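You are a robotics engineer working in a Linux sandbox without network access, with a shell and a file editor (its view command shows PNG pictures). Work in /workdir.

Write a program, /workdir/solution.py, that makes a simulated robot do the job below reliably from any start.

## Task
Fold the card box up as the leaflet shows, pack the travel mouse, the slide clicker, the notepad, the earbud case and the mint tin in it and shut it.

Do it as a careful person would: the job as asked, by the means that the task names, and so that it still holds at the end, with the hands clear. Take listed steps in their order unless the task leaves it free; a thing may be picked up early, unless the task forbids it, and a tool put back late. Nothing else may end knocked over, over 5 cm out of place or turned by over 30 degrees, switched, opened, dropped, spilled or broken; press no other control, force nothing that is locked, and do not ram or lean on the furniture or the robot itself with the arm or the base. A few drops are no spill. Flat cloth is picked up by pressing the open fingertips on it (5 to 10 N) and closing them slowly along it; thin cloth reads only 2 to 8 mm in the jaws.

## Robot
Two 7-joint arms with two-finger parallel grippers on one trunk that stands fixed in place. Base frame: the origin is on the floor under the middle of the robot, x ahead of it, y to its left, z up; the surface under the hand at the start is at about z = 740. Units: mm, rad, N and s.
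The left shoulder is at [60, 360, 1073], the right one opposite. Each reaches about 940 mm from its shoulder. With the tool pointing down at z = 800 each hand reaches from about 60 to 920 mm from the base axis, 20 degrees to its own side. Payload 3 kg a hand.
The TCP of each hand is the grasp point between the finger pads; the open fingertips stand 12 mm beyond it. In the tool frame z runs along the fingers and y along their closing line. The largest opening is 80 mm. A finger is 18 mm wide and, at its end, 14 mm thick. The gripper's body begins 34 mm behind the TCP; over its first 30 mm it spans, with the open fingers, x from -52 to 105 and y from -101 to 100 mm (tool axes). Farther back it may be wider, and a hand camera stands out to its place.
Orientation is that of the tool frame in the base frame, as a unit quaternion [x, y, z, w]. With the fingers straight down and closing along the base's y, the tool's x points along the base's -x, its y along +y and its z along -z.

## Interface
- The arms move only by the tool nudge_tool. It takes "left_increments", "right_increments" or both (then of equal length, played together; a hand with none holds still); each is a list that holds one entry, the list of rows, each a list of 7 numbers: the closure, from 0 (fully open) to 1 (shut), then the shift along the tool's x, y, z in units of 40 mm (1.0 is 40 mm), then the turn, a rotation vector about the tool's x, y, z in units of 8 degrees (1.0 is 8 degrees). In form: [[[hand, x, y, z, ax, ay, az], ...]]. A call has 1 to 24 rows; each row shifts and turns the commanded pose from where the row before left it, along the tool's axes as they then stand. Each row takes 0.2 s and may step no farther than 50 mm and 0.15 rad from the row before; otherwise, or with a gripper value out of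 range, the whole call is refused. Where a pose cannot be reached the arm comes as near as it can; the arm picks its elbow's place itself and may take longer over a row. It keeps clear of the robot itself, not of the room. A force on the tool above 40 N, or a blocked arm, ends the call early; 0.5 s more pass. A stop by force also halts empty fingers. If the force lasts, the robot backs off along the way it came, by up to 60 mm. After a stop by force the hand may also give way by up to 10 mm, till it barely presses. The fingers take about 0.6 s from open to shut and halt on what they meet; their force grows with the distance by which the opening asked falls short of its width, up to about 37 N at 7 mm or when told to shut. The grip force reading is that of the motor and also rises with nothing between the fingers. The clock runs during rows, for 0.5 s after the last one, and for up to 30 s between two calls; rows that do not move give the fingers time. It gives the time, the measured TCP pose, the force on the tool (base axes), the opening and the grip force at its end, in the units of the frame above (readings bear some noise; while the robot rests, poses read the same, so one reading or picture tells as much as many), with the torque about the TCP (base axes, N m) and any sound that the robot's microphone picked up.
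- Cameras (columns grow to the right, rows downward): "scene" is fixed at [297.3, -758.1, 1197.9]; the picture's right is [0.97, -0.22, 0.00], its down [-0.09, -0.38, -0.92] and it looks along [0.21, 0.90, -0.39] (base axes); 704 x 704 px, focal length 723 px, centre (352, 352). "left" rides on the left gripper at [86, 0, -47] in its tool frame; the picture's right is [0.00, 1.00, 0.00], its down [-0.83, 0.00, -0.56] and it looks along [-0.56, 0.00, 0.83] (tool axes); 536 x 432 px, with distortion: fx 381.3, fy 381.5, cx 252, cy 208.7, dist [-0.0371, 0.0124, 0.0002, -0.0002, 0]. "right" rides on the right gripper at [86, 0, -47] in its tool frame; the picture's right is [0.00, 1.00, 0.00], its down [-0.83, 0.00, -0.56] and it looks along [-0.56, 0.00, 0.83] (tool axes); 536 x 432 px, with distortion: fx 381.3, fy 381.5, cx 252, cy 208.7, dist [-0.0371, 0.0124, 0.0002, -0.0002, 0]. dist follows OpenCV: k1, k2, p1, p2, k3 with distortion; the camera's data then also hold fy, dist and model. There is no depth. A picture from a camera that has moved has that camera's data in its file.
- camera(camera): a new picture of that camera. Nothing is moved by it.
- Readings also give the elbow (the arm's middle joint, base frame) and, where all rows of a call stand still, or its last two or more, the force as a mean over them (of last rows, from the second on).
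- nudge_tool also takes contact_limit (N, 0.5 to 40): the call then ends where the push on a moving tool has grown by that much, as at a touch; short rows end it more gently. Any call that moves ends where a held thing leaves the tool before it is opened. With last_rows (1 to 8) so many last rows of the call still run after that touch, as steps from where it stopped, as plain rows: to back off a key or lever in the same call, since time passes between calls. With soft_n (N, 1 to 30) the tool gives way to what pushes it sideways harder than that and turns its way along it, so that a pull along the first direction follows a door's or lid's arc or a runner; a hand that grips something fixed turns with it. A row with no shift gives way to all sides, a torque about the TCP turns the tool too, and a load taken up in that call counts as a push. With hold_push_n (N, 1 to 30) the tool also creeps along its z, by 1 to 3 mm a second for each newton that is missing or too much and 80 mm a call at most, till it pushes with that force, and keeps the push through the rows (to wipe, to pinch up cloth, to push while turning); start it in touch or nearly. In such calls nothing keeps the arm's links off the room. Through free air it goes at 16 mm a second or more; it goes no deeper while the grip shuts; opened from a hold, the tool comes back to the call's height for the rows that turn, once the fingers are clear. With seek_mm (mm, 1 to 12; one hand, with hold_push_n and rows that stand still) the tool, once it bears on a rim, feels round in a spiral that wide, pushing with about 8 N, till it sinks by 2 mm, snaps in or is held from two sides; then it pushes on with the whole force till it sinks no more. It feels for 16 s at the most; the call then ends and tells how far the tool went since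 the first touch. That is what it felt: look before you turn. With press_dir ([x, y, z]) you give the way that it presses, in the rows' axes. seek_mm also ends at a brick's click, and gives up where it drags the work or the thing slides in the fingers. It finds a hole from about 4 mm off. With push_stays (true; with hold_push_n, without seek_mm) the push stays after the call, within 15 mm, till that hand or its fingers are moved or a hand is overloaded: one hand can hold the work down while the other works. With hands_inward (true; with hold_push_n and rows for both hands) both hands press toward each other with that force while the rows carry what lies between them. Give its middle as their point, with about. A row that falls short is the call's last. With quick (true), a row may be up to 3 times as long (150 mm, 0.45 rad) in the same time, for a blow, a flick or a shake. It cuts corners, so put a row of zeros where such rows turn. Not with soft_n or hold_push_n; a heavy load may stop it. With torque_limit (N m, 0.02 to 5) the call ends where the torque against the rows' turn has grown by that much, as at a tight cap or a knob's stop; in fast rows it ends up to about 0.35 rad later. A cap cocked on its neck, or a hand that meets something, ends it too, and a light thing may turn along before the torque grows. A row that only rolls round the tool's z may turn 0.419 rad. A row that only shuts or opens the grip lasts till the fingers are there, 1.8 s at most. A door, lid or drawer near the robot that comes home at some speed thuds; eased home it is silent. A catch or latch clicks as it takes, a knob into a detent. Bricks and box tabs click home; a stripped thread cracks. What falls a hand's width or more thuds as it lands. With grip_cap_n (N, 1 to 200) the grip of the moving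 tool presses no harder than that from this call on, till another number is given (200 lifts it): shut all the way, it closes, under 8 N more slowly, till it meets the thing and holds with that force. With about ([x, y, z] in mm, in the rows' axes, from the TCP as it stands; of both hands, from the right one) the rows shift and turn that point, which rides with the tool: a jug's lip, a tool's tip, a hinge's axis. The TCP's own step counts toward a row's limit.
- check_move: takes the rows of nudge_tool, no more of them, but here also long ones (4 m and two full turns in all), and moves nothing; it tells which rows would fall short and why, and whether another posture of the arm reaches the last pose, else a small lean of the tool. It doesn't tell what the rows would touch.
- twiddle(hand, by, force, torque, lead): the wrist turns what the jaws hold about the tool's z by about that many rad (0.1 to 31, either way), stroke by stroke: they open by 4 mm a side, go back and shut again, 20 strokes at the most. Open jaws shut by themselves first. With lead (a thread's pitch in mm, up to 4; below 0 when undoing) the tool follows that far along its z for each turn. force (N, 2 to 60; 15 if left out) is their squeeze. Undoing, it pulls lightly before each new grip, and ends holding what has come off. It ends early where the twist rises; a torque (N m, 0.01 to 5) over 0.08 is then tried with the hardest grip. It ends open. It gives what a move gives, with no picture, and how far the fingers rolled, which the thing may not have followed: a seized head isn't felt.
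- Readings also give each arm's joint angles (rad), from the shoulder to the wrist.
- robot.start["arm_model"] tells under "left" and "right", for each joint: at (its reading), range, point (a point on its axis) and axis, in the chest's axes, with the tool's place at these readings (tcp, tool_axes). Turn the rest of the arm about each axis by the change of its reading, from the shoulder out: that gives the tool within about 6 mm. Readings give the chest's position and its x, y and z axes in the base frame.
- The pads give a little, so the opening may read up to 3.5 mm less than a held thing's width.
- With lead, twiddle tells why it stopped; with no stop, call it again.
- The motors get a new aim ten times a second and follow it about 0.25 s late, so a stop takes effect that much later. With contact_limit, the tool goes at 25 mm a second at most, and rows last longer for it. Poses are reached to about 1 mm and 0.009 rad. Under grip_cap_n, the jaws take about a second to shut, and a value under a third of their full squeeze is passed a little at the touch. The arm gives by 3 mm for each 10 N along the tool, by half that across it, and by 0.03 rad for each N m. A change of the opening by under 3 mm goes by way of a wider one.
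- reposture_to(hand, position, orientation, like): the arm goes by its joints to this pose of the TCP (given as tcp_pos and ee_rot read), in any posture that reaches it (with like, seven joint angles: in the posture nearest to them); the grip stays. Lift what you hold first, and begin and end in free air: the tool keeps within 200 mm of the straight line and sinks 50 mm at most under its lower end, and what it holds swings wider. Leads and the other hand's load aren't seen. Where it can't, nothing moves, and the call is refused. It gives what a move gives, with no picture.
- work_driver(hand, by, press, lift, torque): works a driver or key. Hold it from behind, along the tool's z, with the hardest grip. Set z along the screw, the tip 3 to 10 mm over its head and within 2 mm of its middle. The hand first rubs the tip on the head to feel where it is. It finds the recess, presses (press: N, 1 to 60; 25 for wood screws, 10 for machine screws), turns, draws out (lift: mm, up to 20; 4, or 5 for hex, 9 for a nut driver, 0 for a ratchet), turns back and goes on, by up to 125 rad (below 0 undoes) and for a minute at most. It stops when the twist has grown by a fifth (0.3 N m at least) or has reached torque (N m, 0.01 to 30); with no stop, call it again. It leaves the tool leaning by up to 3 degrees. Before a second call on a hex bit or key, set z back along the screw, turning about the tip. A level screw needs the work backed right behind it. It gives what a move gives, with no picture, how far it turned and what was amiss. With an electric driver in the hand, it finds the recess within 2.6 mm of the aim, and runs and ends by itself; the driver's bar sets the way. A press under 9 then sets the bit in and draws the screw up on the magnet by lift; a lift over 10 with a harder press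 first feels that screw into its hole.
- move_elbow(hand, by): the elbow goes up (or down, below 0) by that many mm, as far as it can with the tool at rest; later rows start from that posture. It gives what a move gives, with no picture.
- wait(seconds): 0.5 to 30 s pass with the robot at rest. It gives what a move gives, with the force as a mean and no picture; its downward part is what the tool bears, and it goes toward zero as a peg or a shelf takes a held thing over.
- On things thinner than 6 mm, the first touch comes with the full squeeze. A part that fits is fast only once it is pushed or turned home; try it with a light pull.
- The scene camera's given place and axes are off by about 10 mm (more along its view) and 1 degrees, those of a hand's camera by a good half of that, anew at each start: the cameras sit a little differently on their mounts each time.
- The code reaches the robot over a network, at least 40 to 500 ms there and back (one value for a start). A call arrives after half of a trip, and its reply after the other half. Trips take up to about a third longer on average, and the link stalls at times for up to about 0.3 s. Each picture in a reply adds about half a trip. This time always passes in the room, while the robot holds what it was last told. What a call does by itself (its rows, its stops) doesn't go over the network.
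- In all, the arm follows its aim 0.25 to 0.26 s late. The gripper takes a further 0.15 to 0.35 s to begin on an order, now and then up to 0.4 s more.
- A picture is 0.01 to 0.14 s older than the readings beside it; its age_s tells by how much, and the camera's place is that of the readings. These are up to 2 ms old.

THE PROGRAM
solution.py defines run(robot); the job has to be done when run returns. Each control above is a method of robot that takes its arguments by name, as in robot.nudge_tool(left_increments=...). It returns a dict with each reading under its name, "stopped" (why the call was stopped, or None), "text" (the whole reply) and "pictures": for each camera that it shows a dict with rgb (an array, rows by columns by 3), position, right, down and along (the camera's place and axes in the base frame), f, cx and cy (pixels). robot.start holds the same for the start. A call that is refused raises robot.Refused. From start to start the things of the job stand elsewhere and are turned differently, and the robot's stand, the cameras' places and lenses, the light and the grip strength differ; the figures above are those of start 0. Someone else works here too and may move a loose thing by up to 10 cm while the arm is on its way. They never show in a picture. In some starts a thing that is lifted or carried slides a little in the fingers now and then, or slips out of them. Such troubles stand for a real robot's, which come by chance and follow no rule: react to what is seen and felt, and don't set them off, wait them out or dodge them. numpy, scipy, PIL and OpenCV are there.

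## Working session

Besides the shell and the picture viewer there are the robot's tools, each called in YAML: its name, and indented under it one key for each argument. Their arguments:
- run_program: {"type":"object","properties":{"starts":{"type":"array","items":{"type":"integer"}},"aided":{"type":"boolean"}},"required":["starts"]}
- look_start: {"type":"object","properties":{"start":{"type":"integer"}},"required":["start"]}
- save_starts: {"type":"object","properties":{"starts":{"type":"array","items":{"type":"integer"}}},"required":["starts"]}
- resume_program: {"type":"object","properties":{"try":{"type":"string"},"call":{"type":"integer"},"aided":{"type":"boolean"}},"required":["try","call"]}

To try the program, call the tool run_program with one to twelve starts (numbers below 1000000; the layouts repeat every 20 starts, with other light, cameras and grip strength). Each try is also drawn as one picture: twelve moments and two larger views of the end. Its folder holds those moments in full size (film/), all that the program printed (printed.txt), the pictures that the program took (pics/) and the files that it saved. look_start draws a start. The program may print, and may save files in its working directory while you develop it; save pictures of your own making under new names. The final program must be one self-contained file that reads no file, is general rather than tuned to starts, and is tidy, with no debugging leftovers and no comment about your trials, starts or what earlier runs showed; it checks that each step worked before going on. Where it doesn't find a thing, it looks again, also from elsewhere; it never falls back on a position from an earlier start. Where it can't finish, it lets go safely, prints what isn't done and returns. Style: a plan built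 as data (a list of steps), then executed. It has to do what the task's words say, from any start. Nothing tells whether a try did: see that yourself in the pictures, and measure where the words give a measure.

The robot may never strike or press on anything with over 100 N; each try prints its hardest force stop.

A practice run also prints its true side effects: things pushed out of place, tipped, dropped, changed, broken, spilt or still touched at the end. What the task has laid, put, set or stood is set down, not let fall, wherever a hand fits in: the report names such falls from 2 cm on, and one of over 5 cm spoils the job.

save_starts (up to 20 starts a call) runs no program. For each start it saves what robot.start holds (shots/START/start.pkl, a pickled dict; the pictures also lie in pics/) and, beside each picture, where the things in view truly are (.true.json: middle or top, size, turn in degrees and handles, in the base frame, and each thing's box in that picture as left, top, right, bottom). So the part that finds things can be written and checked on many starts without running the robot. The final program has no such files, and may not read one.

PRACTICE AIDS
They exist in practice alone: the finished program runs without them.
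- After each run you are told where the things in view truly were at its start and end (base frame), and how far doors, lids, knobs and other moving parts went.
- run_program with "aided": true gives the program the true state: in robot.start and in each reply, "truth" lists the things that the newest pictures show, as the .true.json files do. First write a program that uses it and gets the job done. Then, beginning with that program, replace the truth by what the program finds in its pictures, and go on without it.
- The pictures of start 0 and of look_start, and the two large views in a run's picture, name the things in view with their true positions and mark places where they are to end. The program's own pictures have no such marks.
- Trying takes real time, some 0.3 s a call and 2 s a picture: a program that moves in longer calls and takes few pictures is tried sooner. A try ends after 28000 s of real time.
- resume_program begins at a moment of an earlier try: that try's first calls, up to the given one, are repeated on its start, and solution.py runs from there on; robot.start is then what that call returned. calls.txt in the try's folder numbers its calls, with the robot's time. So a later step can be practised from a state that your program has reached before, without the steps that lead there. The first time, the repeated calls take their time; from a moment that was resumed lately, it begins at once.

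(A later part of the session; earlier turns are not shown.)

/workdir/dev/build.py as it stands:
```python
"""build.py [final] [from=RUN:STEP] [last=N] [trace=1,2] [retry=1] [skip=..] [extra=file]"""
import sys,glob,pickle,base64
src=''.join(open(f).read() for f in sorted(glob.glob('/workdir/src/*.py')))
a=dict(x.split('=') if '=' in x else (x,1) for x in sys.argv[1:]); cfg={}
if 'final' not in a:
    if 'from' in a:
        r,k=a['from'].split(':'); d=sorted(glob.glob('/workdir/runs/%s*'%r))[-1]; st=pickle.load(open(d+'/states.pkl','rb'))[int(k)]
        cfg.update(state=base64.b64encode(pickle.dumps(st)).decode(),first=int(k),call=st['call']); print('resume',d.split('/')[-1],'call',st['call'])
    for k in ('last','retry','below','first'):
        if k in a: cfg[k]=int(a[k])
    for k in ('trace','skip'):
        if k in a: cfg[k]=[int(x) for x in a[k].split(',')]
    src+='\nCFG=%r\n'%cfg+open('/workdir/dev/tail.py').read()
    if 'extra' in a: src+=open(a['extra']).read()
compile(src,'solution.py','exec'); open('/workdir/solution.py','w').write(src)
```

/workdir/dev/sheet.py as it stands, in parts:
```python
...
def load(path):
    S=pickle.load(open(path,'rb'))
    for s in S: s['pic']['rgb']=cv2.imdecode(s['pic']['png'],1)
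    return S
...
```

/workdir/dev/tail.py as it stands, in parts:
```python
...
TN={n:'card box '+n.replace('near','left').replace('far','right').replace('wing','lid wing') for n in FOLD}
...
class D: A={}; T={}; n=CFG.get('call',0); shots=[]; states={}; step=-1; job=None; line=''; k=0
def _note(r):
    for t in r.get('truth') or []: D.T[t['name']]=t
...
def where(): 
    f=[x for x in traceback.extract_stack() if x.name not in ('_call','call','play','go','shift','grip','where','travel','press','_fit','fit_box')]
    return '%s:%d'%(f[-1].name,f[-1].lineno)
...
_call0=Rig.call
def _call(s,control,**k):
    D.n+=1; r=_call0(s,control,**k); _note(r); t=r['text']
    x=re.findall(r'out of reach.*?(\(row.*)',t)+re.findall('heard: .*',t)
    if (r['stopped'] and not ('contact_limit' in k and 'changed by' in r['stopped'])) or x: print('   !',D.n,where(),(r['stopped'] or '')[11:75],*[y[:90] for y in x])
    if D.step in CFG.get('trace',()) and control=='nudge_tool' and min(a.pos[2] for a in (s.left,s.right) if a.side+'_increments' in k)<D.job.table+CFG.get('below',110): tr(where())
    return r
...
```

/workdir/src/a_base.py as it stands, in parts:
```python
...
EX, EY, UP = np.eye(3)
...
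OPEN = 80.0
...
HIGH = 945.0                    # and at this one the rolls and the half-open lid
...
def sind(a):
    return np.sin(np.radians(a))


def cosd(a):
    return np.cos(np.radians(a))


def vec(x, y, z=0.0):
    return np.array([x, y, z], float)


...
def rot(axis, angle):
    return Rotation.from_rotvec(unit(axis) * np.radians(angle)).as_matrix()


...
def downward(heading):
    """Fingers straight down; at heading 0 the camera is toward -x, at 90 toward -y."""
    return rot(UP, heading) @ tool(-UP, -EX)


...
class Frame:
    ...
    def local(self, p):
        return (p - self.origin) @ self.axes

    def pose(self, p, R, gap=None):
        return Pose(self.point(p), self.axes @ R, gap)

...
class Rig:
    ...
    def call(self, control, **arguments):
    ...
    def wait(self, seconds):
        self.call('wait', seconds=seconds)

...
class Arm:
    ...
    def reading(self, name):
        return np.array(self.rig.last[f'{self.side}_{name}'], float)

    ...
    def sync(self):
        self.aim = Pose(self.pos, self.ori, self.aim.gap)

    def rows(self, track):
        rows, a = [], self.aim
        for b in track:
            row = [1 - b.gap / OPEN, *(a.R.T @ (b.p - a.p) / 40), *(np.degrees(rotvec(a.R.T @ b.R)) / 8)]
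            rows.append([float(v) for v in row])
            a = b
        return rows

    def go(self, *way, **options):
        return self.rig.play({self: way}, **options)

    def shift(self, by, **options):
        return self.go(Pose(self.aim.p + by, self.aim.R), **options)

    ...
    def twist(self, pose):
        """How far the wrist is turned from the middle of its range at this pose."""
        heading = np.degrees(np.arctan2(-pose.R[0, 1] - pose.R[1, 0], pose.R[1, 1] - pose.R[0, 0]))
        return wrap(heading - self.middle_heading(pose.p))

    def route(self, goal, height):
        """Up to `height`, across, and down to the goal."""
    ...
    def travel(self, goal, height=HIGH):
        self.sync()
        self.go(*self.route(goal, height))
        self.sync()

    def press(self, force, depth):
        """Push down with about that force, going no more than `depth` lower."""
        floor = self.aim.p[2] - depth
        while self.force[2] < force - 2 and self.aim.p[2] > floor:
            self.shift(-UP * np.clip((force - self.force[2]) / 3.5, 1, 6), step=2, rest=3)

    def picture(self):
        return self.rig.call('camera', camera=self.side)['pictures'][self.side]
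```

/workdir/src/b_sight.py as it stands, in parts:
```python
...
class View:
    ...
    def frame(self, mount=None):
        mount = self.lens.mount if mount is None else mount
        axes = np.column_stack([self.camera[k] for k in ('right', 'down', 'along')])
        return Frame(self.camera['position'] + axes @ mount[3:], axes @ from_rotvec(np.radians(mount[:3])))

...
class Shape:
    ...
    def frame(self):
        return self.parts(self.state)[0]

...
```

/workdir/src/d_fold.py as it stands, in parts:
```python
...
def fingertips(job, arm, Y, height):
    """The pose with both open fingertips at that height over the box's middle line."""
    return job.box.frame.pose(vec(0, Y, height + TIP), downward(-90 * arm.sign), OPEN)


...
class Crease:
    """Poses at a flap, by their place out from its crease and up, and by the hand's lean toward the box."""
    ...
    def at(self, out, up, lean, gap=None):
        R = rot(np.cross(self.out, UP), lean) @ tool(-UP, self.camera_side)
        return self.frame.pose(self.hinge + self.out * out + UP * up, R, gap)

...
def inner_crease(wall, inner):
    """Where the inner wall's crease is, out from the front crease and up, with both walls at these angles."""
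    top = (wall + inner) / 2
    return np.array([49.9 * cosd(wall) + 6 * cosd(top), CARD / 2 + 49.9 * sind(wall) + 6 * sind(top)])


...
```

```bash
cd /workdir && sed -n '105,107p;176,182p;229,236p' dev/m.py; tail -25 runs/031_start10/solution.py | cut -c1-220; tail -22 runs/031_start10/printed.txt | cut -c1-220
```

```text
def pin(a,at,cam,pen=11,lean=0):
    b=a.b; R=b.Rb@rot(np.cross(v3(cam),UP),lean)@frame([0,0,-1],v3(cam)); p=b.W([*at,3])-R[:,2]*12
    a.travel(p+UP*30,R,80); a.go([(p+UP*4,R)]); a.go([(p-UP*pen,R)],step=2.5,rest=2); print('  pin',a.F)
def chain(theta,psi):
    """Place of the inner wall's crease (outward, up), from the front crease."""
    m=(theta+psi)/2
    return np.array([49.9*cosd(theta)+6*cosd(m),1.5+49.9*sind(theta)+6*sind(m)])
def fst(a,tag):
    b=a.b; p=b.L(a.pos); t=b.T['card box']
    print('   front',tag,[b.ang(n) for n in ('front wall','wall top','inner wall')],'ears',b.ang('left front ear'),b.ang('right front ear'),'sides',b.ang('left side'),b.ang('right side'),'back',b.ang('back wall'),'F',b.Rb.T@a.F,'gap',a.gap,'tcp',p,'box',b.L(t['centre']),t['yaw'],t['tilt'],b.extra())
def pack(a,name,turn,w,at,line,on):
    b=a.b; b.shot('scene'); t=b.T[name]; yaw=t['yaw']+turn-90
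    yaw=(yaw+90-20)%180-90+20
    R=rot(UP,yaw)@frame([0,0,-1],[-1,0,0]); p=np.array([*t['centre'][:2],740+19.5])
    a.travel(p+UP*50,R,min(80,w+24),z=900); b.shot(a.h); a.go([(p,R)],step=15); F0=a.F; a.grip(0,grip_cap_n=20); a.shift(UP*60,rest=3); print(name,'gap',a.gap,'F',a.F,F0)
    R=b.Rb@frame([0,0,-1],[-1,0,0] if line=='Y' else [0,-1,0]); p=b.W([*at,3+on+19.5])
    a.travel(p+UP*55,R,z=880); a.go([(p+UP*6,R)],step=15); a.go([(p-UP*3,R)],step=3,contact_limit=3,ok=True); print(' set',b.L(a.pos),a.F)
    a.grip(w+5,rest=1,grip_cap_n=200); a.shift(UP*70); b.shot(a.h); t=b.T[name]; print(' ->',b.L(t['centre']),t['yaw'],t['tilt'],b.L(b.T['card box']['centre']))
    b=a.b; g=Crease(b,'front wall',(X,-81.5),(0,-1),(-1,0),50)
    def pose(theta,psi,tau,gap,pen=0,r=r):
        h=chain(theta,psi); c=h+r*np.array([cosd(psi),sind(psi)])+(1.5-pen)*np.array([sind(psi),-cosd(psi)])
        yo=np.array([cosd(tau),sind(tau)]); up=np.array([-sind(tau),cosd(tau)])
        back=14 if psi<180+tau else 0
        t=c+yo*(gap/2+back)+up*12.2
        return (*g.at(t[0],t[1],tau),gap)
    return pose
def run(robot):
    b=Rig(robot); L,R=b.arm['left'],b.arm['right']
    try:
        b.shot('scene'); b.fix(); edge=405
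        r=b.L(R.pos)[2]-1.5-3; print(r)
        R.go([(R.p+np.array([-10,-140,0]),R.R)],step=12,rest=1); b.fix(); fst(R,'drawn')
        pin(L,(0,200),(0,1),pen=9); b.fix(); fst(R,'pinned')
        g=Crease(b,'front wall',(b.L(R.pos)[0],-81.5),(0,-1),(-1,0),50)
        def held(theta,psi,pen=0):
            c=chain(theta,psi)+r*np.array([cosd(psi),sind(psi)]); return g.at(c[0],c[1]-pen,psi-90)
        psi=lambda th:90+max(0,th-20)*0.5
        for ths in ((10,20,30),(40,50,60),(70,80),(88,96)):
            R.go([held(th,psi(th),2) for th in ths],rest=1); fst(R,'th%d'%ths[-1])
        b.shot('scene'); b.call('wait',seconds=3)
        R.go([held(th,p) for th,p in ((80,120),(70,112),(60,104),(52,96))],rest=1); fst(R,'back')
        R.grip(30); fst(R,'open'); R.shift(-R.R[:,2]*40); fst(R,'free'); b.shot('scene')
    except Stop: b.angles('STOP')
26.100000000000023
   front drawn [1.2, 22.0, 66.0] ears 82.3 82.3 sides 85.9 88.1 back None F [-0.7 -0.1  1.2] gap 2.6 tcp [  14.7 -137.3   32.4] box [0. 0. 3.] 0.0 1 
  pin [-5.2  0.1 24.7]
   front pinned [1.9, 22.0, 65.3] ears 82.3 82.3 sides 85.9 88.1 back -0.1 F [1.8 0.7 1.2] gap 2.6 tcp [  15.  -137.1   32. ] box [0. 0. 1.] 0.0 0 
   front th30 [13.8, 22.0, 56.6] ears 82.3 82.3 sides 85.9 88.1 back 3.3 F [ 2.1 -7.3  1.1] gap 2.3 tcp [  15.  -130.5   56. ] box [0. 0. 6.] 0.0 3 
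   front th60 [53.5, 16.4, 40.2] ears 83.7 84.5 sides 85.9 88.1 back 0.5 F [ 2.  -3.3  0.8] gap 2.3 tcp [  15.3 -103.4   73.8] box [1. 0. 2.] 0.0 1 
   front th80 [76.3, 12.9, 31.4] ears 87.3 87.7 sides 85.9 88.1 back -0.1 F [ 2.  -2.3  4.1] gap 2.3 tcp [ 15.3 -79.6  78.8] box [0. 0. 1.] 0.0 0 
   front th96 [90.8, 12.5, 26.3] ears 93.4 94.4 sides 85.9 88.1 back -0.1 F [-3.  -6.3  7.1] gap 2.3 tcp [ 15.5 -61.9  77.8] box [0. 0. 1.] 0.0 0 
   front back [51.3, 11.5, 33.4] ears 82.9 83.2 sides 85.9 88.1 back -0.1 F [ 3.3 -2.4  2. ] gap 2.3 tcp [  15.  -112.1   72.7] box [1. 0. 1.] 0.0 0 
   front open [50.0, 11.4, 33.3] ears 82.9 82.9 sides 85.9 88.1 back -0.1 F [ 0.5 -0.1  0.1] gap 29.7 tcp [  15.1 -112.    72.7] box [0. 0. 2.] 0.0 0 
   front free [50.0, 11.4, 33.3] ears 82.9 82.9 sides 85.9 88.1 back -0.1 F [ 0.7 -1.4 -0.8] gap 29.7 tcp [  17.  -107.7  113.3] box [0. 0. 2.] 0.0 0 
```

View /workdir/runs/058_start10/film/11_535s.png

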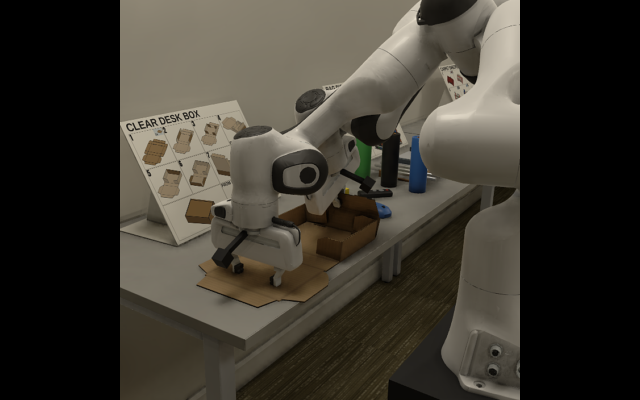

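```bash
cd /workdir && cat > dev/x.py <<'EOF'
def extra(job):
    L,R=job.left,job.right; L.sync(); R.sync()
    job.box.state[:3]=[*D.T['card box']['centre'][:2],D.T['card box']['yaw']]
    print('box',job.box.state[:3])
    crease=Crease(job.box.frame,'front wall'); crease.hinge=crease.hinge+EX*14
    def held(wall, inner):
        out, up = inner_crease(wall, inner) + 24 * np.array([cosd(inner), sind(inner)])
        return crease.at(out, up, inner - 90)._replace(gap=0)
    way=[held(w,90+max(w-20,0)/2) for w in range(10,97,6)]
    way+=[way[-1]._replace(p=way[-1].p+EY*10*k) for k in range(1,10)]
    def probe(tag):
        r=job.rig.robot.check_move(right_increments=[R.rows(way)])
        print(tag,'Lelbow',L.reading('elbow'),'q',np.round(L.reading('joint angles'),2).tolist(),'|',re.findall(r'row \d+[^;]*',r['text'])[:1] or r['text'][:150])
    print('R',R.reading('elbow'),np.round(R.reading('joint angles'),2).tolist())
    L.shift(UP*15); probe('as is')
    for lean in (10,20):
        L.go(job.box.frame.pose(vec(0,240,45),rot(EX,-lean)@downward(-90),OPEN)); probe('lean %d'%lean)
    L.go(fingertips(job,L,240,25))
    for by in (60,-60,-60):
        r=job.rig.call('move_elbow',hand='left',by=by); print(r['text'][:100]); probe('elbow %d'%by)
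EOF
python3 dev/build.py from=058:9 first=50 extra=dev/x.py; python3 - <<'EOF'
import pickle
s=pickle.load(open('/workdir/shots/10/start.pkl','rb'))
print(s.keys()); print(s['arm_model']['left']['range'])
EOF
```

```text
resume 058_start10 call 203
dict_keys(['stopped', 'text', 't', 'left_tcp_pos', 'left_ee_rot', 'left_ft_force', 'left_wrist_torque', 'left_finger_gap', 'left_grip_force', 'left_joint angles', 'left_elbow', 'right_tcp_pos', 'right_ee_rot', 'right_ft_force', 'right_wrist_torque', 'right_finger_gap', 'right_grip_force', 'right_joint angles', 'right_elbow', 'chest position', 'chest axes', 'pictures', 'arm_model'])
[[-2.86234, 2.86234], [-1.72788, 1.72788], [-2.86234, 2.86234], [0.10472, 3.03687], [-2.86234, 2.86234], [-0.57596, 3.12414], [-3.64774, 2.07694]]
```

resume_program:
  try: "058_start10"
  call: 225
  aided: true

```text
start 10: the program ran to its end; ended at 538 s after 13 calls; force stops 0; side effects: desk box inner is still touched; picture: runs/059_start10/film.png
truly, at the start (base frame, mm): card box middle [549.0, 168.0, 741.0], turned 8.0 degrees; travel mouse middle [509.0, -123.0, 754.0], turned 71.0 degrees; card box inside top [548.0, 170.0, 743.0], turned 8.0 degrees; slide clicker middle [582.0, -250.0, 749.0], turned 136.0 degrees; notepad middle [680.0, -200.0, 750.0], turned -14.0 degrees; earbud case middle [647.0, -71.0, 751.0], turned 41.0 degrees; mint tin middle [770.0, -204.0, 749.0], turned 34.0 degrees; blue bag roll middle [505.0, -375.0, 822.0], turned -90.0 degrees; black bag roll middle [600.0, -375.0, 822.0], turned -90.0 degrees; green bag roll middle [695.0, -375.0, 822.0], turned -90.0 degrees; rod middle [600.0, -463.0, 760.0], turned -90.0 degrees; card box right side middle [668.0, 185.0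, 741.0], turned to 0.0 degrees (shut 90.0, open 0.0); card box back wall middle [533.0, 273.0, 741.0], turned to -0.0 degrees (shut 90.0, open 0.0); card box front wall middle [564.0, 63.0, 741.0], turned to -0.0 degrees (shut 90.0, open 0.0); card box right back ear middle [653.0, 290.0, 741.0], turned to 0.0 degrees (shut 90.0, open 0.0); card box right front ear middle [684.0, 79.0, 741.0], turned to -0.0 degrees (shut 90.0, open 0.0)
truly, at the end (base frame, mm): card box middle [524.0, 117.0, 742.0], turned 0.0 degrees; travel mouse middle [509.0, -123.0, 754.0], turned 71.0 degrees; card box inside top [524.0, 119.0, 743.0], turned 0.0 degrees; slide clicker middle [582.0, -250.0, 749.0], turned 136.0 degrees; earbud case middle [647.0, -71.0, 751.0], turned 41.0 degrees; mint tin middle [770.0, -204.0, 749.0], turned 34.0 degrees; card box inner wall middle [525.0, -20.0, 769.0], turned to 66.4 degrees (shut 90.0, open 0.0); card box wall top middle [525.0, -17.0, 744.0], turned to 22.1 degrees (shut 90.0, open 0.0); card box lid middle [524.0, 324.0, 742.0], turned to -0.0 degrees (shut 90.0, open 0.0); card box front wall middle [524.0, 11.0, 742.0], turned to 1.1 degrees (shut 90.0, open 0.0); card box lid flap middle [524.0, 421.0, 742.0], turned to 0.2 degrees (shut 90.0, open 0.0); card box right front ear middle [594.0, 36.0, 768.0], turned to 84.4 degrees (shut 90.0, open 0.0); card box left front ear middle [455.0, 36.0, 769.0], turned to 84.7 degrees (shut 90.0, open 0.0); card box left lid wing middle [413.0, 327.0, 742.0], turned to 0.6 degrees (shut 90.0, open 0.0); card box right lid wing middle [635.0, 328.0, 742.0], turned to 1.4 degrees (shut 90.0, open 0.0); card box back wall middle [524.0, 223.0, 742.0], turned to -0.0 degrees (shut 90.0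, open 0.0)
truly, parts that move: card box right side turns from 90 (shut) to 0 (open) degrees: 0 at the start, 0 to 90.2 on the way, 85.3 at the end; card box back wall turns from 90 (shut) to 0 (open) degrees: -0 at the start, -0 to 3.7 on the way, -0 at the end; card box front wall turns from 90 (shut) to 0 (open) degrees: -0 at the start, -0 to 13.5 on the way, 1.1 at the end; card box right back ear turns from 90 (shut) to 0 (open) degrees: 0 at the start, 0 to 85 on the way, 84.4 at the end; card box right front ear turns from 90 (shut) to 0 (open) degrees: -0 at the start, -0 to 84.9 on the way, 84.4 at the end; card box left back ear turns from 90 (shut) to 0 (open) degrees: 84.8 at the start, 84.1 to 84.8 on the way, 84.1 at the end; card box left side turns from 90 (shut) to 0 (open) degrees: 85.5 at the start, 84.7 to 85.5 on the way, 84.7 at the end; card box left front ear turns from 90 (shut) to 0 (open) degrees: 85.3 at the start, 84.7 to 85.3 on the way, 84.7 at the end
box [524. 117.   0.]
R [ 267.  -218.  1282.6] [0.59, 0.62, 0.03, 2.06, -0.05, 0.45, 0.66]
as is Lelbow [ 216.9  113.1 1216.9] q [-1.89, -0.97, 2.08, 2.36, 1.41, 0.82, -2.45] | ['row 12, 13, 14, 15, 16, 17, 18, 19, 20, 21, 22, 23, 24 (row 12: the arm would meet the other arm']
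lean 10 Lelbow [ 231.7  140.9 1247.4] q [-1.97, -0.87, 2.05, 2.36, 1.42, 0.93, -2.56] | ['row 13, 14, 15, 16, 17, 18, 19, 20, 21, 22, 23, 24 (row 13: the arm would meet the other arm']
lean 20 Lelbow [ 252.3  169.5 1256.9] q [-2.09, -0.83, 2.08, 2.34, 1.45, 1.05, -2.65] | ['row 16, 17, 18, 19, 20, 21, 22, 23, 24 (row 16: the arm would meet the other arm']
t: 534.3
left_tcp_pos: [523.6, 356.3, 767.4]
left_ee_rot: [0.709, 0.705, -0.001, 0.0]
left_ft_force:
elbow 60 Lelbow [ 242.2  181.6 1280.2] q [-2.11, -0.71, 2.27, 2.38, 1.15, 0.58, -2.36] | ['row 13, 14, 15, 16, 17, 18, 19, 20, 21, 22, 23, 24 (row 13: the arm would meet the other arm']
t: 535.9
left_tcp_pos: [523.5, 355.1, 767.7]
left_ee_rot: [0.709, 0.705, -0.002, 0.001]
left_ft_forc
elbow -60 Lelbow [ 218.2  117.7 1227.8] q [-1.89, -0.95, 2.06, 2.36, 1.38, 0.82, -2.44] | ['row 12, 13, 14, 15, 16, 17, 18, 19, 20, 21, 22, 23, 24 (row 12: the arm would meet the other arm']
t: 537.3
left_tcp_pos: [523.4, 355.1, 767.5]
left_ee_rot: [0.709, 0.705, -0.001, 0.0]
left_ft_force:
elbow -60 Lelbow [ 198.    82.1 1171.4] q [-1.78, -1.16, 1.95, 2.35, 1.52, 1.03, -2.47] | ['row 11, 12, 13, 14, 15, 16, 17, 18, 19, 20, 21, 22, 23, 24 (row 11: the arm would meet the other arm']
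end t=537 real 19 table 740.0 wt22 iw66 ns86 nfe85 nbe85 fs86 ffe84 fbe85
```

```bash
cd /workdir && python3 - <<'EOF'
import re
p='src/a_base.py'; s=open(p).read()
s=s.replace('''        self.go(*self.route(goal, height))
        self.sync()

''','''        self.go(*self.route(goal, height))
        self.sync()
        if goal.p[2] > HIGH and abs(self.reading('joint angles')[2]) > 0.25:
            self.straighten()

    def straighten(self):
        """Bring the elbow, which wanders as the hand turns, back over the line from the shoulder to the hand."""
        x, y, _ = self.pos - self.shoulder
        like = [-self.sign * np.arctan2(y, x), 0.2, 0, 2.1, 0, 0.9, np.radians(self.sign * self.twist(self.aim) - 45)]
        with suppress(Hitch):
            self.rig.call('reposture_to', hand=self.side, position=self.pos.tolist(),
                          orientation=self.reading('ee_rot').tolist(), like=[float(angle) for angle in like])
        self.sync()

''')
open(p,'w').write(s)
p='dev/tail.py'; s=open(p).read()
s=s.replace('''    D.n+=1; r=_call0(s,control,**k); _note(r); t=r['text']
''','''    D.n+=1
    try: r=_call0(s,control,**k)
    except Hitch as e: print('   !',D.n,where(),str(e)[:150]); raise
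    _note(r); t=r['text']
    if control!='camera': open('log.txt','a').write('%d %d %.0f %s %s | %s | %s\\n'%(D.step,D.n,s.last['t'],control[:6],where(),*(' '.join([str(a.pos.round().tolist()),str(a.reading('joint angles').round(1).tolist()),'F'+str(a.force.round().tolist()),'g%.1f'%a.gap]).replace('.0,',',').replace('.0]',']').replace(', ',',') for a in (s.left,s.right))))
''')
open(p,'w').write(s)
EOF
python3 dev/build.py from=057:9 last=12 trace=10,11 below=90
```

```text
resume 057_start10 call 203
```

resume_program:
  try: "057_start10"
  call: 203
  aided: true

```text
start 10: the program ran to its end; ended at 637 s after 74 calls; force stops 0; side effects: none; picture: runs/060_start10/film.png
truly, at the start (base frame, mm): card box middle [549.0, 168.0, 741.0], turned 8.0 degrees; travel mouse middle [509.0, -123.0, 754.0], turned 71.0 degrees; card box inside top [548.0, 170.0, 743.0], turned 8.0 degrees; slide clicker middle [582.0, -250.0, 749.0], turned 136.0 degrees; notepad middle [680.0, -200.0, 750.0], turned -14.0 degrees; earbud case middle [647.0, -71.0, 751.0], turned 41.0 degrees; mint tin middle [770.0, -204.0, 749.0], turned 34.0 degrees; blue bag roll middle [505.0, -375.0, 822.0], turned -90.0 degrees; black bag roll middle [600.0, -375.0, 822.0], turned -90.0 degrees; green bag roll middle [695.0, -375.0, 822.0], turned -90.0 degrees; rod middle [600.0, -463.0, 760.0], turned -90.0 degrees; card box right side middle [668.0, 185.0, 741.0], turned to 0.0 degrees (shut 90.0, open 0.0); card box back wall middle [533.0, 273.0, 741.0], turned to -0.0 degrees (shut 90.0, open 0.0); card box front wall middle [564.0, 63.0, 741.0], turned to -0.0 degrees (shut 90.0, open 0.0); card box right back ear middle [653.0, 290.0, 741.0],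 turned to 0.0 degrees (shut 90.0, open 0.0); card box right front ear middle [684.0, 79.0, 741.0], turned to -0.0 degrees (shut 90.0, open 0.0)
truly, at the end (base frame, mm): card box middle [511.0, 134.0, 742.0], turned 0.0 degrees; travel mouse middle [509.0, -123.0, 754.0], turned 71.0 degrees; card box inside top [511.0, 135.0, 743.0], turned 0.0 degrees; slide clicker middle [582.0, -250.0, 749.0], turned 136.0 degrees; earbud case middle [647.0, -71.0, 751.0], turned 41.0 degrees; mint tin middle [770.0, -204.0, 749.0], turned 34.0 degrees; card box inner wall middle [511.0, 13.0, 779.0], turned to 69.3 degrees (shut 90.0, open 0.0); card box front wall middle [511.0, 28.0, 747.0], turned to 13.1 degrees (shut 90.0, open 0.0); card box wall top middle [511.0, 2.0, 755.0], turned to 39.1 degrees (shut 90.0, open 0.0); card box right lid wing middle [622.0, 344.0, 742.0], turned to -0.0 degrees (shut 90.0, open 0.0); card box right front ear middle [580.0, 53.0, 768.0], turned to 84.3 degrees (shut 90.0, open 0.0); card box left front ear middle [441.0, 53.0, 768.0], turned to 84.3 degrees (shut 90.0, open 0.0); card box lid middle [511.0, 341.0, 742.0], turned to 0.2 degrees (shut 90.0, open 0.0); card box right back ear middle [582.0, 215.0, 768.0], turned to 84.0 degrees (shut 90.0, open 0.0); card box back wall middle [511.0, 240.0, 742.0], turned to -0.3 degrees (shut 90.0, open 0.0); card box right side middle [609.0, 134.0, 766.0], turned to 85.5 degrees (shut 90.0, open 0.0)
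truly, parts that move: card box right side turns from 90 (shut) to 0 (open) degrees: 0 at the start, 0 to 90.3 on the way, 85.5 at the end; card box back wall turns from 90 (shut) to 0 (open) degrees: -0 at the start, -1.2 to 3.6 on the way, -0.3 at the end; card box front wall turns from 90 (shut) to 0 (open) degrees: -0 at the start, -0 to 91 on the way, 13.1 at the end; card box right back ear turns from 90 (shut) to 0 (open) degrees: 0 at the start, 0 to 85 on the way, 84 at the end; card box right front ear turns from 90 (shut) to 0 (open) degrees: -0 at the start, -0 to 97.2 on the way, 84.3 at the end; card box left back ear turns from 90 (shut) to 0 (open) degrees: 84.8 at the start, 83.7 to 84.8 on the way, 83.7 at the end; card box left side turns from 90 (shut) to 0 (open) degrees: 85.5 at the start, 83.8 to 85.7 on the way, 85.4 at the end; card box left front ear turns from 90 (shut) to 0 (open) degrees: 85.3 at the start, 83.7 to 96.8 on the way, 84.3 at the end
ox 0,1,2,-0,0 wt57 iw121 L(2,240,15 F-5,-1,24 g80) R(1,-78,36 F0,3,6 g9)
    . 250 roll_front:1155 box 0,1,2,-0,0 wt60 L(2,240,15 F-4,1,23 g80) R(1,-78,34 F-2,-2,15 g9)
    . 251 roll_front:1155 box 0,1,2,-0,0 iw119 L(2,240,15 F-4,-1,23 g80) R(2,-78,28 F-2,-1,15 g9)
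    . 252 roll_front:1155 box 0,1,2,-0,0  L(2,240,15 F-3,0,24 g80) R(3,-78,23 F0,-1,17 g9)
    . 253 roll_front:1155 box 0,1,2,-0,0 wt61 L(2,240,15 F-3,-1,23 g80) R(3,-78,21 F-2,-2,22 g9)
    . 254 roll_front:1155 box 0,1,2,-0,0 wt63 iw117 L(2,240,15 F-4,-0,23 g80) R(3,-78,20 F-4,-4,29 g9)
    . 255 roll_front:1155 box 0,1,2,-0,0 wt66 iw113 L(2,240,15 F-3,0,23 g80) R(3,-78,20 F-6,-6,32 g9)
    . 256 roll_front:1155 box 0,1,2,-0,0 wt70 iw110 L(2,240,15 F-3,0,23 g80) R(3,-78,20 F-8,-6,35 g9)
    . 257 roll_front:1156 box 0,1,2,-0,0  L(2,240,15 F-4,0,24 g80) R(3,-78,20 F0,-0,-0 g36)
    . 258 roll_front:1157 box 0,1,1,-0,0  L(2,240,15 F-2,1,22 g80) R(3,-77,20 F-5,-6,33 g36)
    . 259 roll_front:1158 box 0,1,1,-0,0  L(2,240,15 F-4,1,22 g80) R(3,-76,20 F-7,-7,35 g36)
    . 260 roll_front:1159 box 0,5,33,-0,16 wt63 iw116 l11 L(2,240,15 F-5,1,25 g80) R(-0,-78,71 F1,4,-2 g37)
    . 261 roll_front:1160 box 2,-2,7,-0,3 FW66 wt23 iw93 l1 nfe87 ffe87 L(2,240,48 F0,0,1 g80) R(0,-79,71 F-1,-1,-0 g47)
  see#2  0.74 moved [-14.6 -54.7  -1.3] err [ 0.4 -0.5 -0. ] FW=97 |  (FW66)
11 raise the far wing call 265 t=609
    . 267 hold_wall:881 box -0,0,2,0,0 FW42 wt31 iw70 nfe84 ffe83 R(-1,-80,84 F-0,-1,0 g40)
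    . 268 hold_wall:882 box 0,12,3,0,1 FW10 wt50 iw97 ns86 fs86 R(1,-78,39 F0,-1,2 g40)
    . 269 hold_wall:883 box 1,25,3,0,1 FW1 wt47 iw95 R(1,-78,40 F-2,-2,5 g11)
    . 270 carry:865 box 2,24,3,0,1  R(1,-79,40 F-1,-4,6 g11)
    . 271 tip:872 box 1,26,3,0,1 wt36 R(1,-84,44 F-0,-0,13 g10)
    . 273 hook:973 box 1,26,3,0,1 wt34 iw98 l-1 L(108,216,34 F0,0,0 g80) R(2,-84,44 F-1,-1,12 g10)
    . 274 hook:974 box 1,26,2,0,0  L(85,215,42 F-0,0,0 g80) R(2,-84,44 F0,-1,12 g10)
    . 275 lift_lid_flap:1187 box 2,27,2,0,0 wt41 iw101 L(85,215,42 F-0,-1,0 g80) R(2,-77,40 F0,-0,6 g10)
    . 276 lift_lid_flap:1188 box 2,28,2,0,0 FW13 wt39 iw69 L(85,215,42 F-1,1,-0 g80) R(2,-77,41 F-0,-1,0 g70)
    . 277 clasp:977 box 2,28,2,0,0  L(85,215,42 F-0,-0,1 g0) R(2,-77,41 F-0,0,-0 g70)
HITCH 277 the far wing is not between the fingers [('lift_lid_flap', 1189), ('clasp', 979)]
    . 277  box 2,28,2,0,0  L(85,215,42 F-0,-0,1 g0) R(2,-77,41 F-0,0,-0 g70)
end t=636 real 213 table 740.0 FW13 wt39 iw69 ns85 nfe84 nbe84 fs86 ffe84 fbe84
```

```bash
cd /workdir && head -32 runs/060_start10/printed.txt | cut -c1-170; grep -B1 repost runs/060_start10/log.txt | cut -c1-230; sed -n '183,200p' dev/m.py; for r in 032 033 034 035 036; do echo $r; grep -l "roll_in\|click" runs/${r}*/printed.txt runs/${r}*/solution.py; done
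```

```text
9 raise the front wall call 203 t=473
  see#1  0.97 moved [0.9 0.2 0.3] err [-0.1 -0.7  0.3] FW=52 iw=31 | FW49 wt11 iw34 ns84 nfe85 nbe84 fs84 ffe85 fbe84 (FW49) (iw34)
10 roll the inner wall in call 236 t=552
    . 237 roll_front:1132 box 0,1,2,-0,0  L(1,242,43 F-0,1,-1 g80)
    . 238 pin:851 box 0,1,2,-0,0  L(0,239,17 F-0,1,0 g80)
    . 239 pin:852 box 0,1,1,-0,0  L(1,240,15 F-6,1,24 g80)
    . 241 roll_front:1145 box 0,1,2,-0,0  L(1,240,15 F-6,2,24 g80) R(-0,-173,88 F0,-0,1 g62)
    . 242 roll_front:1146 box 0,1,1,-0,0 FW91 wt21 iw53 nfe92 ffe92 L(1,240,15 F-6,1,25 g80) R(2,-85,63 F1,-2,2 g61)
    . 243 roll_front:1149 box 0,1,1,-0,0 wt26 iw62 L(1,240,15 F-6,2,24 g80) R(1,-70,61 F0,-2,3 g43)
    . 244 roll_front:1149 box 0,1,1,-0,0 wt29 iw76 L(2,240,15 F-6,2,24 g80) R(1,-69,52 F0,-0,4 g42)
    . 245 roll_front:1149 box 0,1,1,-0,0 FW88 wt26 iw100 nfe89 ffe89 L(2,240,15 F-5,2,23 g80) R(1,-69,44 F-1,1,3 g36)
    . 246 roll_front:1149 box 0,1,1,-0,0 wt29 iw110 L(2,240,15 F-6,1,24 g80) R(1,-71,42 F-1,2,9 g27)
    . 247 roll_front:1149 box 0,1,1,-0,0 wt38 iw116 L(2,240,15 F-4,0,24 g80) R(1,-73,41 F-2,2,12 g20)
    . 248 roll_front:1150 box 0,1,2,-0,0 FW91 wt54 iw124 L(2,240,15 F-5,0,26 g80) R(1,-78,37 F-0,2,9 g9)
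    . 249 roll_front:1153 box 0,1,2,-0,0 wt57 iw121 L(2,240,15 F-5,-1,24 g80) R(1,-78,36 F0,3,6 g9)
    . 250 roll_front:1155 box 0,1,2,-0,0 wt60 L(2,240,15 F-4,1,23 g80) R(1,-78,34 F-2,-2,15 g9)
    . 251 roll_front:1155 box 0,1,2,-0,0 iw119 L(2,240,15 F-4,-1,23 g80) R(2,-78,28 F-2,-1,15 g9)
    . 252 roll_front:1155 box 0,1,2,-0,0  L(2,240,15 F-3,0,24 g80) R(3,-78,23 F0,-1,17 g9)
    . 253 roll_front:1155 box 0,1,2,-0,0 wt61 L(2,240,15 F-3,-1,23 g80) R(3,-78,21 F-2,-2,22 g9)
    . 254 roll_front:1155 box 0,1,2,-0,0 wt63 iw117 L(2,240,15 F-4,-0,23 g80) R(3,-78,20 F-4,-4,29 g9)
    . 255 roll_front:1155 box 0,1,2,-0,0 wt66 iw113 L(2,240,15 F-3,0,23 g80) R(3,-78,20 F-6,-6,32 g9)
    . 256 roll_front:1155 box 0,1,2,-0,0 wt70 iw110 L(2,240,15 F-3,0,23 g80) R(3,-78,20 F-8,-6,35 g9)
    . 257 roll_front:1156 box 0,1,2,-0,0  L(2,240,15 F-4,0,24 g80) R(3,-78,20 F0,-0,-0 g36)
    . 258 roll_front:1157 box 0,1,1,-0,0  L(2,240,15 F-2,1,22 g80) R(3,-77,20 F-5,-6,33 g36)
    . 259 roll_front:1158 box 0,1,1,-0,0  L(2,240,15 F-4,1,22 g80) R(3,-76,20 F-7,-7,35 g36)
    . 260 roll_front:1159 box 0,5,33,-0,16 wt63 iw116 l11 L(2,240,15 F-5,1,25 g80) R(-0,-78,71 F1,4,-2 g37)
    . 261 roll_front:1160 box 2,-2,7,-0,3 FW66 wt23 iw93 l1 nfe87 ffe87 L(2,240,48 F0,0,1 g80) R(0,-79,71 F-1,-1,-0 g47)
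  see#2  0.74 moved [-14.6 -54.7  -1.3] err [ 0.4 -0.5 -0. ] FW=97 |  (FW66)
11 raise the far wing call 265 t=609
    . 267 hold_wall:881 box -0,0,2,0,0 FW42 wt31 iw70 nfe84 ffe83 R(-1,-80,84 F-0,-1,0 g40)
    . 268 hold_wall:882 box 0,12,3,0,1 FW10 wt50 iw97 ns86 fs86 R(1,-78,39 F0,-1,2 g40)
    . 269 hold_wall:883 box 1,25,3,0,1 FW1 wt47 iw95 R(1,-78,40 F-2,-2,5 g11)
9 204 477 nudge_ park:723 | [421,522,1007] [-1.7,-1.1,1.2,2.6,1,1.4,-1.2] F[-0,-0,-0] g80.2 | [399,-266,1025] [-0.6,-0.8,0.8,2.7,0.6,1.1,-0.2] F[0,-0,-0] g79.9
9 205 480 repost straighten:252 | [421,522,1007] [-0.4,-0.4,0,2.6,0,0.9,-0.4] F[1,-0,-0] g80.2 | [400,-266,1025] [-0.6,-0.8,0.8,2.7,0.6,1.1,-0.2] F[0,0,-1] g79.9
9 206 484 nudge_ view_from:732 | [421,522,1007] [-0.4,-0.4,0,2.6,0,0.9,-0.4] F[-0,-1,0] g80.2 | [644,-154,1053] [-0.2,0.9,0.9,1.1,-0.3,2,0.6] F[-0,-0,-1] g79.9
9 207 486 repost straighten:252 | [421,522,1007] [-0.4,-0.4,0,2.6,0,0.9,-0.4] F[0,0,-1] g80.2 | [645,-154,1053] [0.1,0.7,0.2,1.1,0.1,1.9,0.4] F[-0,0,1] g79.9
--
9 233 546 nudge_ park:723 | [520,356,789] [-0,0.3,0,2.5,-0,0.3,-1.5] F[0,-0,0] g80.1 | [400,-270,1020] [0.7,-0.6,-0.4,2.7,-0.3,1,0.5] F[-0,-0,-0] g79.6
9 234 548 repost straighten:252 | [520,356,789] [-0,0.3,0,2.5,-0,0.3,-1.5] F[1,-0,-1] g80.1 | [400,-270,1020] [0.3,-0.5,0,2.7,-0,1,0.3] F[1,-0,-0] g79.6
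--
10 262 603 nudge_ park:723 | [523,356,789] [-0,0.4,0,2.5,-0,0.3,-1.5] F[-1,-0,-0] g80.1 | [399,-269,1022] [0.6,-0.6,-0.3,2.7,-0.2,1,0.4] F[1,-0,1] g80.0
10 263 605 repost straighten:252 | [523,356,789] [-0,0.4,0,2.5,-0,0.3,-1.5] F[0,-0,1] g80.1 | [400,-268,1022] [0.3,-0.6,0,2.7,0,0.9,0.3] F[-1,1,1] g80.0
def roll_in(a,X=0,r=32):
    b=a.b; g=Crease(b,'front wall',(X,-81.5),(0,-1),(-1,0),50)
    def pose(theta,psi,tau,gap=None,pen=0,slack=1,lift=0):
        off=1.5-pen+max(0,14*sind(180+tau-psi))
        c=chain(theta,psi)+r*np.array([cosd(psi),sind(psi)])+off*np.array([sind(psi),-cosd(psi)])
        if gap is None: gap=(1.5+slack-c[0])/cosd(tau)
        t=c+np.array([cosd(tau),sind(tau)])*gap/2+np.array([-sind(tau),cosd(tau)])*12.2
        return (*g.at(t[0],t[1]+lift,tau),float(gap))
    p=pose(50,95,-10,62,-14,lift=45); a.travel(*p); a.go([pose(50,95,-10,62,-14)],step=15); fst(a,'before')
    a.go([pose(*k,62) for k in ((50,95,-10),(61,115,-15),(72,135,-20))],step=10,rest=1); fst(a,'135')
    a.go([pose(*k,62) for k in ((82,155,-25),(85,168,-25))],step=10,rest=1); fst(a,'168')
    a.go([pose(90,180,-25)],step=5,rest=2); fst(a,'180')
    a.go([pose(90,200,-22)],step=5,rest=2); fst(a,'200'); b.shot('scene')
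    a.go([pose(90,220,-15)],step=5,rest=2); fst(a,'220')
    a.go([pose(90,238,-8)],step=5,rest=2); fst(a,'238')
    a.go([pose(90,254,0)],step=5,rest=2); fst(a,'254'); b.shot('scene')
    a.go([pose(90,270,0,slack=0)[:2]],0,step=5,rest=3); fst(a,'270')
    a.grip(36); fst(a,'open'); a.shift(UP*60); b.shot('scene'); fst(a,'free')
032
runs/032_start10/solution.py
033
runs/033_start10/solution.py
034
runs/034_start10/printed.txt
runs/034_start10/solution.py
035
runs/035_start10/solution.py
036
runs/036_start10/solution.py
```

```bash
cd /workdir && for r in 033 034 035; do echo == $r; tail -n 16 runs/${r}*/solution.py | sed -n '/^def run/,$p' | cut -c1-250; cut -c1-200 runs/${r}*/printed.txt | sed 's/ears.*back [-0-9.]* //' | tail -26; done
```

```text
== 033
def run(robot):
    b=Rig(robot); L,R=b.arm['left'],b.arm['right']
    try:
        b.shot('scene'); b.shot('right'); b.fix(); fst(R,'start')
        R.gap_aim=0; R.grip(0,1,grip_cap_n=10); fst(R,'soft')
        for k in range(9):
            R.shift(-UP*(4 if k<3 else 2.5),step=2,rest=2); fst(R,'down%d'%k)
            if R.F[2]>31: break
        R.grip(0,2,grip_cap_n=200); fst(R,'hard')
        R.grip(36); fst(R,'open'); R.shift(UP*70); b.shot('scene'); fst(R,'free')
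    except Stop: b.angles('STOP')
   front start [90.6, 57.1, 122.0] F [1.5 2.6 7.3] gap 8.6 tcp [  0.2 -77.9  33.4] box [0. 0. 2.] 0.0 0 
   front soft [90.5, 58.3, 120.7] F [1.3 0.5 6. ] gap 9.0 tcp [  0.2 -77.9  33.2] box [0. 0. 2.] 0.0 0 
   front down0 [90.5, 59.4, 119.9] F [-1.1 -2.7 12.8] gap 9.0 tcp [  0.2 -77.9  33. ] box [0. 0. 2.] 0.0 0 
   front down1 [90.5, 60.0, 119.4] F [-2.3 -4.2 17.6] gap 9.0 tcp [  0.4 -77.9  30.1] box [0. 0. 2.] 0.0 0 
   front down2 [90.5, 60.3, 119.2] F [-1.6 -2.7 18.2] gap 9.1 tcp [  0.9 -77.7  26.6] box [0. 0. 2.] 0.0 0 
   front down3 [90.5, 60.4, 119.1] F [-0.8 -2.7 17.4] gap 9.0 tcp [  1.2 -77.8  24.6] box [0. 1. 2.] 0.0 0 
   front down4 [90.5, 60.6, 118.9] F [-1.1 -2.1 16.6] gap 9.1 tcp [  1.5 -77.9  20.8] box [0. 1. 2.] 0.0 0 
   front down5 [90.5, 61.0, 118.6] F [-1.6 -2.2 21.7] gap 9.1 tcp [  1.5 -77.9  20.6] box [0. 1. 2.] 0.0 0 
   front down6 [90.4, 62.3, 117.3] F [-2.8 -3.6 26.4] gap 9.1 tcp [  1.6 -77.9  20.5] box [0. 1. 2.] 0.0 0 
   front down7 [90.2, 65.8, 114.1] F [-3.7 -6.3 31. ] gap 9.4 tcp [  1.7 -77.7  20.1] box [0. 1. 2.] 0.0 0 
   front down8 [89.7, 77.4, 102.9] F [-5.2 -8.2 35.8] gap 9.6 tcp [  1.9 -77.8  19. ] box [0. 1. 2.] 0.0 0 
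   front hard [89.7, 79.1, 101.3] F [-4.8 -7.9 35.3] gap 9.3 tcp [  2.  -77.8  18.8] box [0. 1. 2.] 0.0 0 
   front open [89.6, 76.4, 102.5] F [0.2 0.1 1.5] gap 36.1 tcp [  2.2 -77.7  19.4] box [0. 1. 2.] 0.0 0 
   front free [89.7, 74.5, 104.4] F [ 0.   0.  -1.2] gap 36.1 tcp [ -0.9 -79.   72. ] box [0. 1. 2.] 0.0 0 
== 034
def run(robot):
    b=Rig(robot); L,R=b.arm['left'],b.arm['right']
    try:
        b.shot('scene'); b.shot('right'); b.fix(); fst(R,'start'); print(list(b.last))
        for k in range(9):
            R.shift(-UP*2.5,step=2,rest=2); fst(R,'down%d'%k)
            if R.F[2]>31: break
        print(b.last['text'])
        R.shift(UP*70); b.shot('scene'); fst(R,'free')
    except Stop: b.angles('STOP')
  ! right  heard: click, click err [0.  1.8 0.7]
   front down0 [90.6, 87.9, 92.6] F [-5.2 -3.4 34.7] gap 36.0 tcp [  2.2 -76.8  17.6] box [0. 0. 1.] 0.0 0 heard: click, click
t: 317.1
left_tcp_pos: [513.9, 329.8, 755.3]
left_ee_rot: [0.708, 0.706, 0.0, 0.0]
left_ft_force: [0.4, 0.0, 2.3]
left_mean force: [0.31, 0.17, 1.89]
left_wrist_torque: [0.0, 0.07, 0.02]
left_finger_gap: 80.1
left_grip_force: 0.0
left_joint angles: [0.019, 0.449, 0.033, 2.496, -0.068, 0.199, -1.459]
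left_elbow: [273.2, 351.7, 1321.4]
right_tcp_pos: [517.2, 53.2, 757.6]
right_ee_rot: [0.001, 1.0, 0.006, 0.006]
right_ft_force: [-5.6, -3.7, 35.3]
right_mean force: [-5.16, -3.4, 34.68]
right_wrist_torque: [0.16, -0.01, 0.01]
right_finger_gap: 36.0
right_grip_force: 0.0
right_joint angles: [0.429, 0.74, 0.295, 1.916, -0.396, 0.524, 0.997]
right_elbow: [293.6, -225.4, 1251.4]
right joints allow a turn about the tool's z of: [1.92, -5.061]
chest position: [-0.7, -0.2, 1072.9]
chest axes: [[1.0, 0.0, 0.0007], [0.0, 1.0, 0.0002], [-0.0007, -0.0002, 1.0]]
heard: click, click
   front free [89.4, 87.1, 92.0] F [0.5 0.1 0.7] gap 36.0 tcp [  1.6 -81.8  72.4] box [0. 0. 2.] 0.0 0 
== 035
def run(robot):
    b=Rig(robot); L,R=b.arm['left'],b.arm['right']
    try:
        b.shot('scene'); b.fix(); edge=405
        L.shift(UP*60); L.travel([560,480,950],frame([0,0,-1],[0,1,0]),80)
        hold_front(R); carry(R,edge+102,50,0); R.grip(40); R.shift(UP*45); b.shot('scene'); b.fix()
        c=Crease(b,'left lid wing',(-92.5,215),(-1,0),(0,-1),40.5)
        hook(R,c,40.5,-2.5,30); b.shot('right'); clasp(R,c); r=seat(R,c); print(r); raise_flap(R,c,r,top=90); fold(R,c,f0=45,hold=8); b.angles()
        R.shift(UP*45); b.fix(); hold_front(R); carry(R,edge+125,50,0)
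        carry(R,pivot=(0,-83,0),tilts=(4,8,11)); b.angles('pitched')
        d=Crease(b,'right lid wing',(92.5,215),(1,0),(0,1),40.5)
        L.travel(*d.ledge(54,110,-17,60),60); b.shot('left'); b.shot('scene'); d.st(L,'above'); b.angles()
        L.go([d.ledge(54,24,-17,60)],step=15); d.st(L,'beside'); b.angles()
    except Stop: b.angles('STOP')
  left lid wing beside phi 0.3 gap 79.9 grip 0 F -0.7 0.2 M 0.03 tau -17.2 tcp 14.3 3.3 otip 48.9 -20.15 piv -0.5 1
  left lid wing hooked phi 0.3 gap 79.9 grip 0 F -0.1 -0.7 M -0.03 tau -17.2 tcp -7.6 35.3 otip 27.0 11.85 piv -1.5 26
  left lid wing clasp  phi 66.2 gap 2.8 grip 35 F -0.3 0.1 M -0.14 tau -17.7 tcp -7.8 35.1 otip -10.2 23.05 piv -12.5 22
  ! right stopped in row 6 (right hand): the force on the tool changed by as muc  err [-1.1  1.5 26.4]
  left lid wing seat   phi 71.4 gap 2.8 grip 35 F -0.2 1.4 M -0.11 tau -17.5 tcp -6.7 16.5 otip -9.0 4.44 piv -10.5 4
15.685376347307221
  left lid wing raised phi 89.2 gap 2.8 grip 35 F 0.0 4.0 M -0.20 tau -0.1 tcp -1.0 15.1 otip 0.4 2.90 piv -1.2 1
  left lid wing open   phi 48.2 gap 22.4 grip 0 F -4.2 4.2 M -0.01 tau -23.8 tcp 1.4 21.5 otip 6.7 5.82 piv -6.2 2
  left lid wing shut   phi 61.1 gap 2.1 grip 35 F -1.0 4.1 M -0.21 tau -24.1 tcp 15.4 40.4 otip 11.4 28.83 piv -5.2 1
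  left lid wing over   phi 122.2 gap 2.0 grip 35 F -3.9 16.6 M 0.16 tau 31.1 tcp -23.0 39.2 otip -15.9 29.27 piv 0.8 1
  left lid wing top    phi 160.5 gap 8.5 grip 13 F -3.0 10.6 M 0.18 tau 21.7 tcp -35.6 22.7 otip -27.2 12.94 piv 1.8 1
  left lid wing back   phi 96.0 gap 13.4 grip 0 F 0.5 -0.2 M -0.03 tau 2.5 tcp -1.1 41.8 otip 6.1 29.91 piv 0.8 1
  left lid wing SET    phi 96.0 gap 30.1 grip 0 F -0.1 -0.1 M 0.05 tau 2.5 tcp -1.2 42.0 otip 14.4 30.47 piv 0.8 1
   BOX  t=375 [517.0, 56.0, 741.0] 0.0 0 {'wall top': 85.4, 'inner wall': 93.7, 'front wall': 89.4, 'left lid wing': 96.0, 'right lid wing': 1.3, 'right side': 89.1, 'left side': 89.1, 'left back ear'
   BOX pitched t=386 [531.0, 49.0, 756.0] 0.0 10 {'wall top': 84.5, 'inner wall': 96.0, 'front wall': 89.5, 'back wall': -1.9, 'left lid wing': 96.0, 'right lid wing': 1.3, 'right side': 89.1, 'left s
  right lid wing above  phi 1.3 gap 60.0 grip 0 F -0.3 -0.3 M 0.00 tau -17.1 tcp 23.4 112.7 otip 48.5 92.23 piv -0.5 46
   BOX  t=388 [531.0, 49.0, 756.0] 0.0 10 {'wall top': 84.3, 'inner wall': 96.2, 'front wall': 89.5, 'back wall': -1.9, 'left lid wing': 96.0, 'right lid wing': 1.3, 'right side': 89.1, 'left side': 8
  right lid wing beside phi 1.3 gap 60.0 grip 0 F 0.6 0.5 M -0.01 tau -17.1 tcp 23.3 26.6 otip 48.4 6.13 piv -1.5 22
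   BOX  t=391 [530.0, 49.0, 755.0] 0.0 9 {'lid': -5.0, 'wall top': 83.9, 'inner wall': 96.6, 'front wall': 89.5, 'back wall': -8.6, 'left lid wing': 96.0, 'right lid wing': 1.3, 'right side': 89.1, 'l
```

```bash
cd /workdir && cat > dev/x.py <<'EOF'
def extra(job):
    L,R=job.left,job.right
    job.box.state[:3]=[*D.T['card box']['centre'][:2],D.T['card box']['yaw']]
    R.sync(); R.aim=R.aim._replace(gap=0); L.sync()
    def st(tag): print(tag,[D.T[TN[n]]['now'] for n in ('front wall','wall top','inner wall')],'F',R.force,'%.1f'%np.linalg.norm(R.force),job.box.frame.local(R.pos),'g',R.gap,job.rig.sounds)
    st('start')
    job.rig.wait(3); st('wait3'); job.rig.wait(7); st('wait10')
    for k in range(14):
        F=R.force
        R.shift(-UP*0.6+F*(1,1,0)*0.05,step=2,rest=3); st('down')
        if job.rig.sounds: break
    job.rig.wait(3); st('wait3')
EOF
python3 dev/build.py from=060:10 first=50 extra=dev/x.py
```

```text
resume 060_start10 call 236
```

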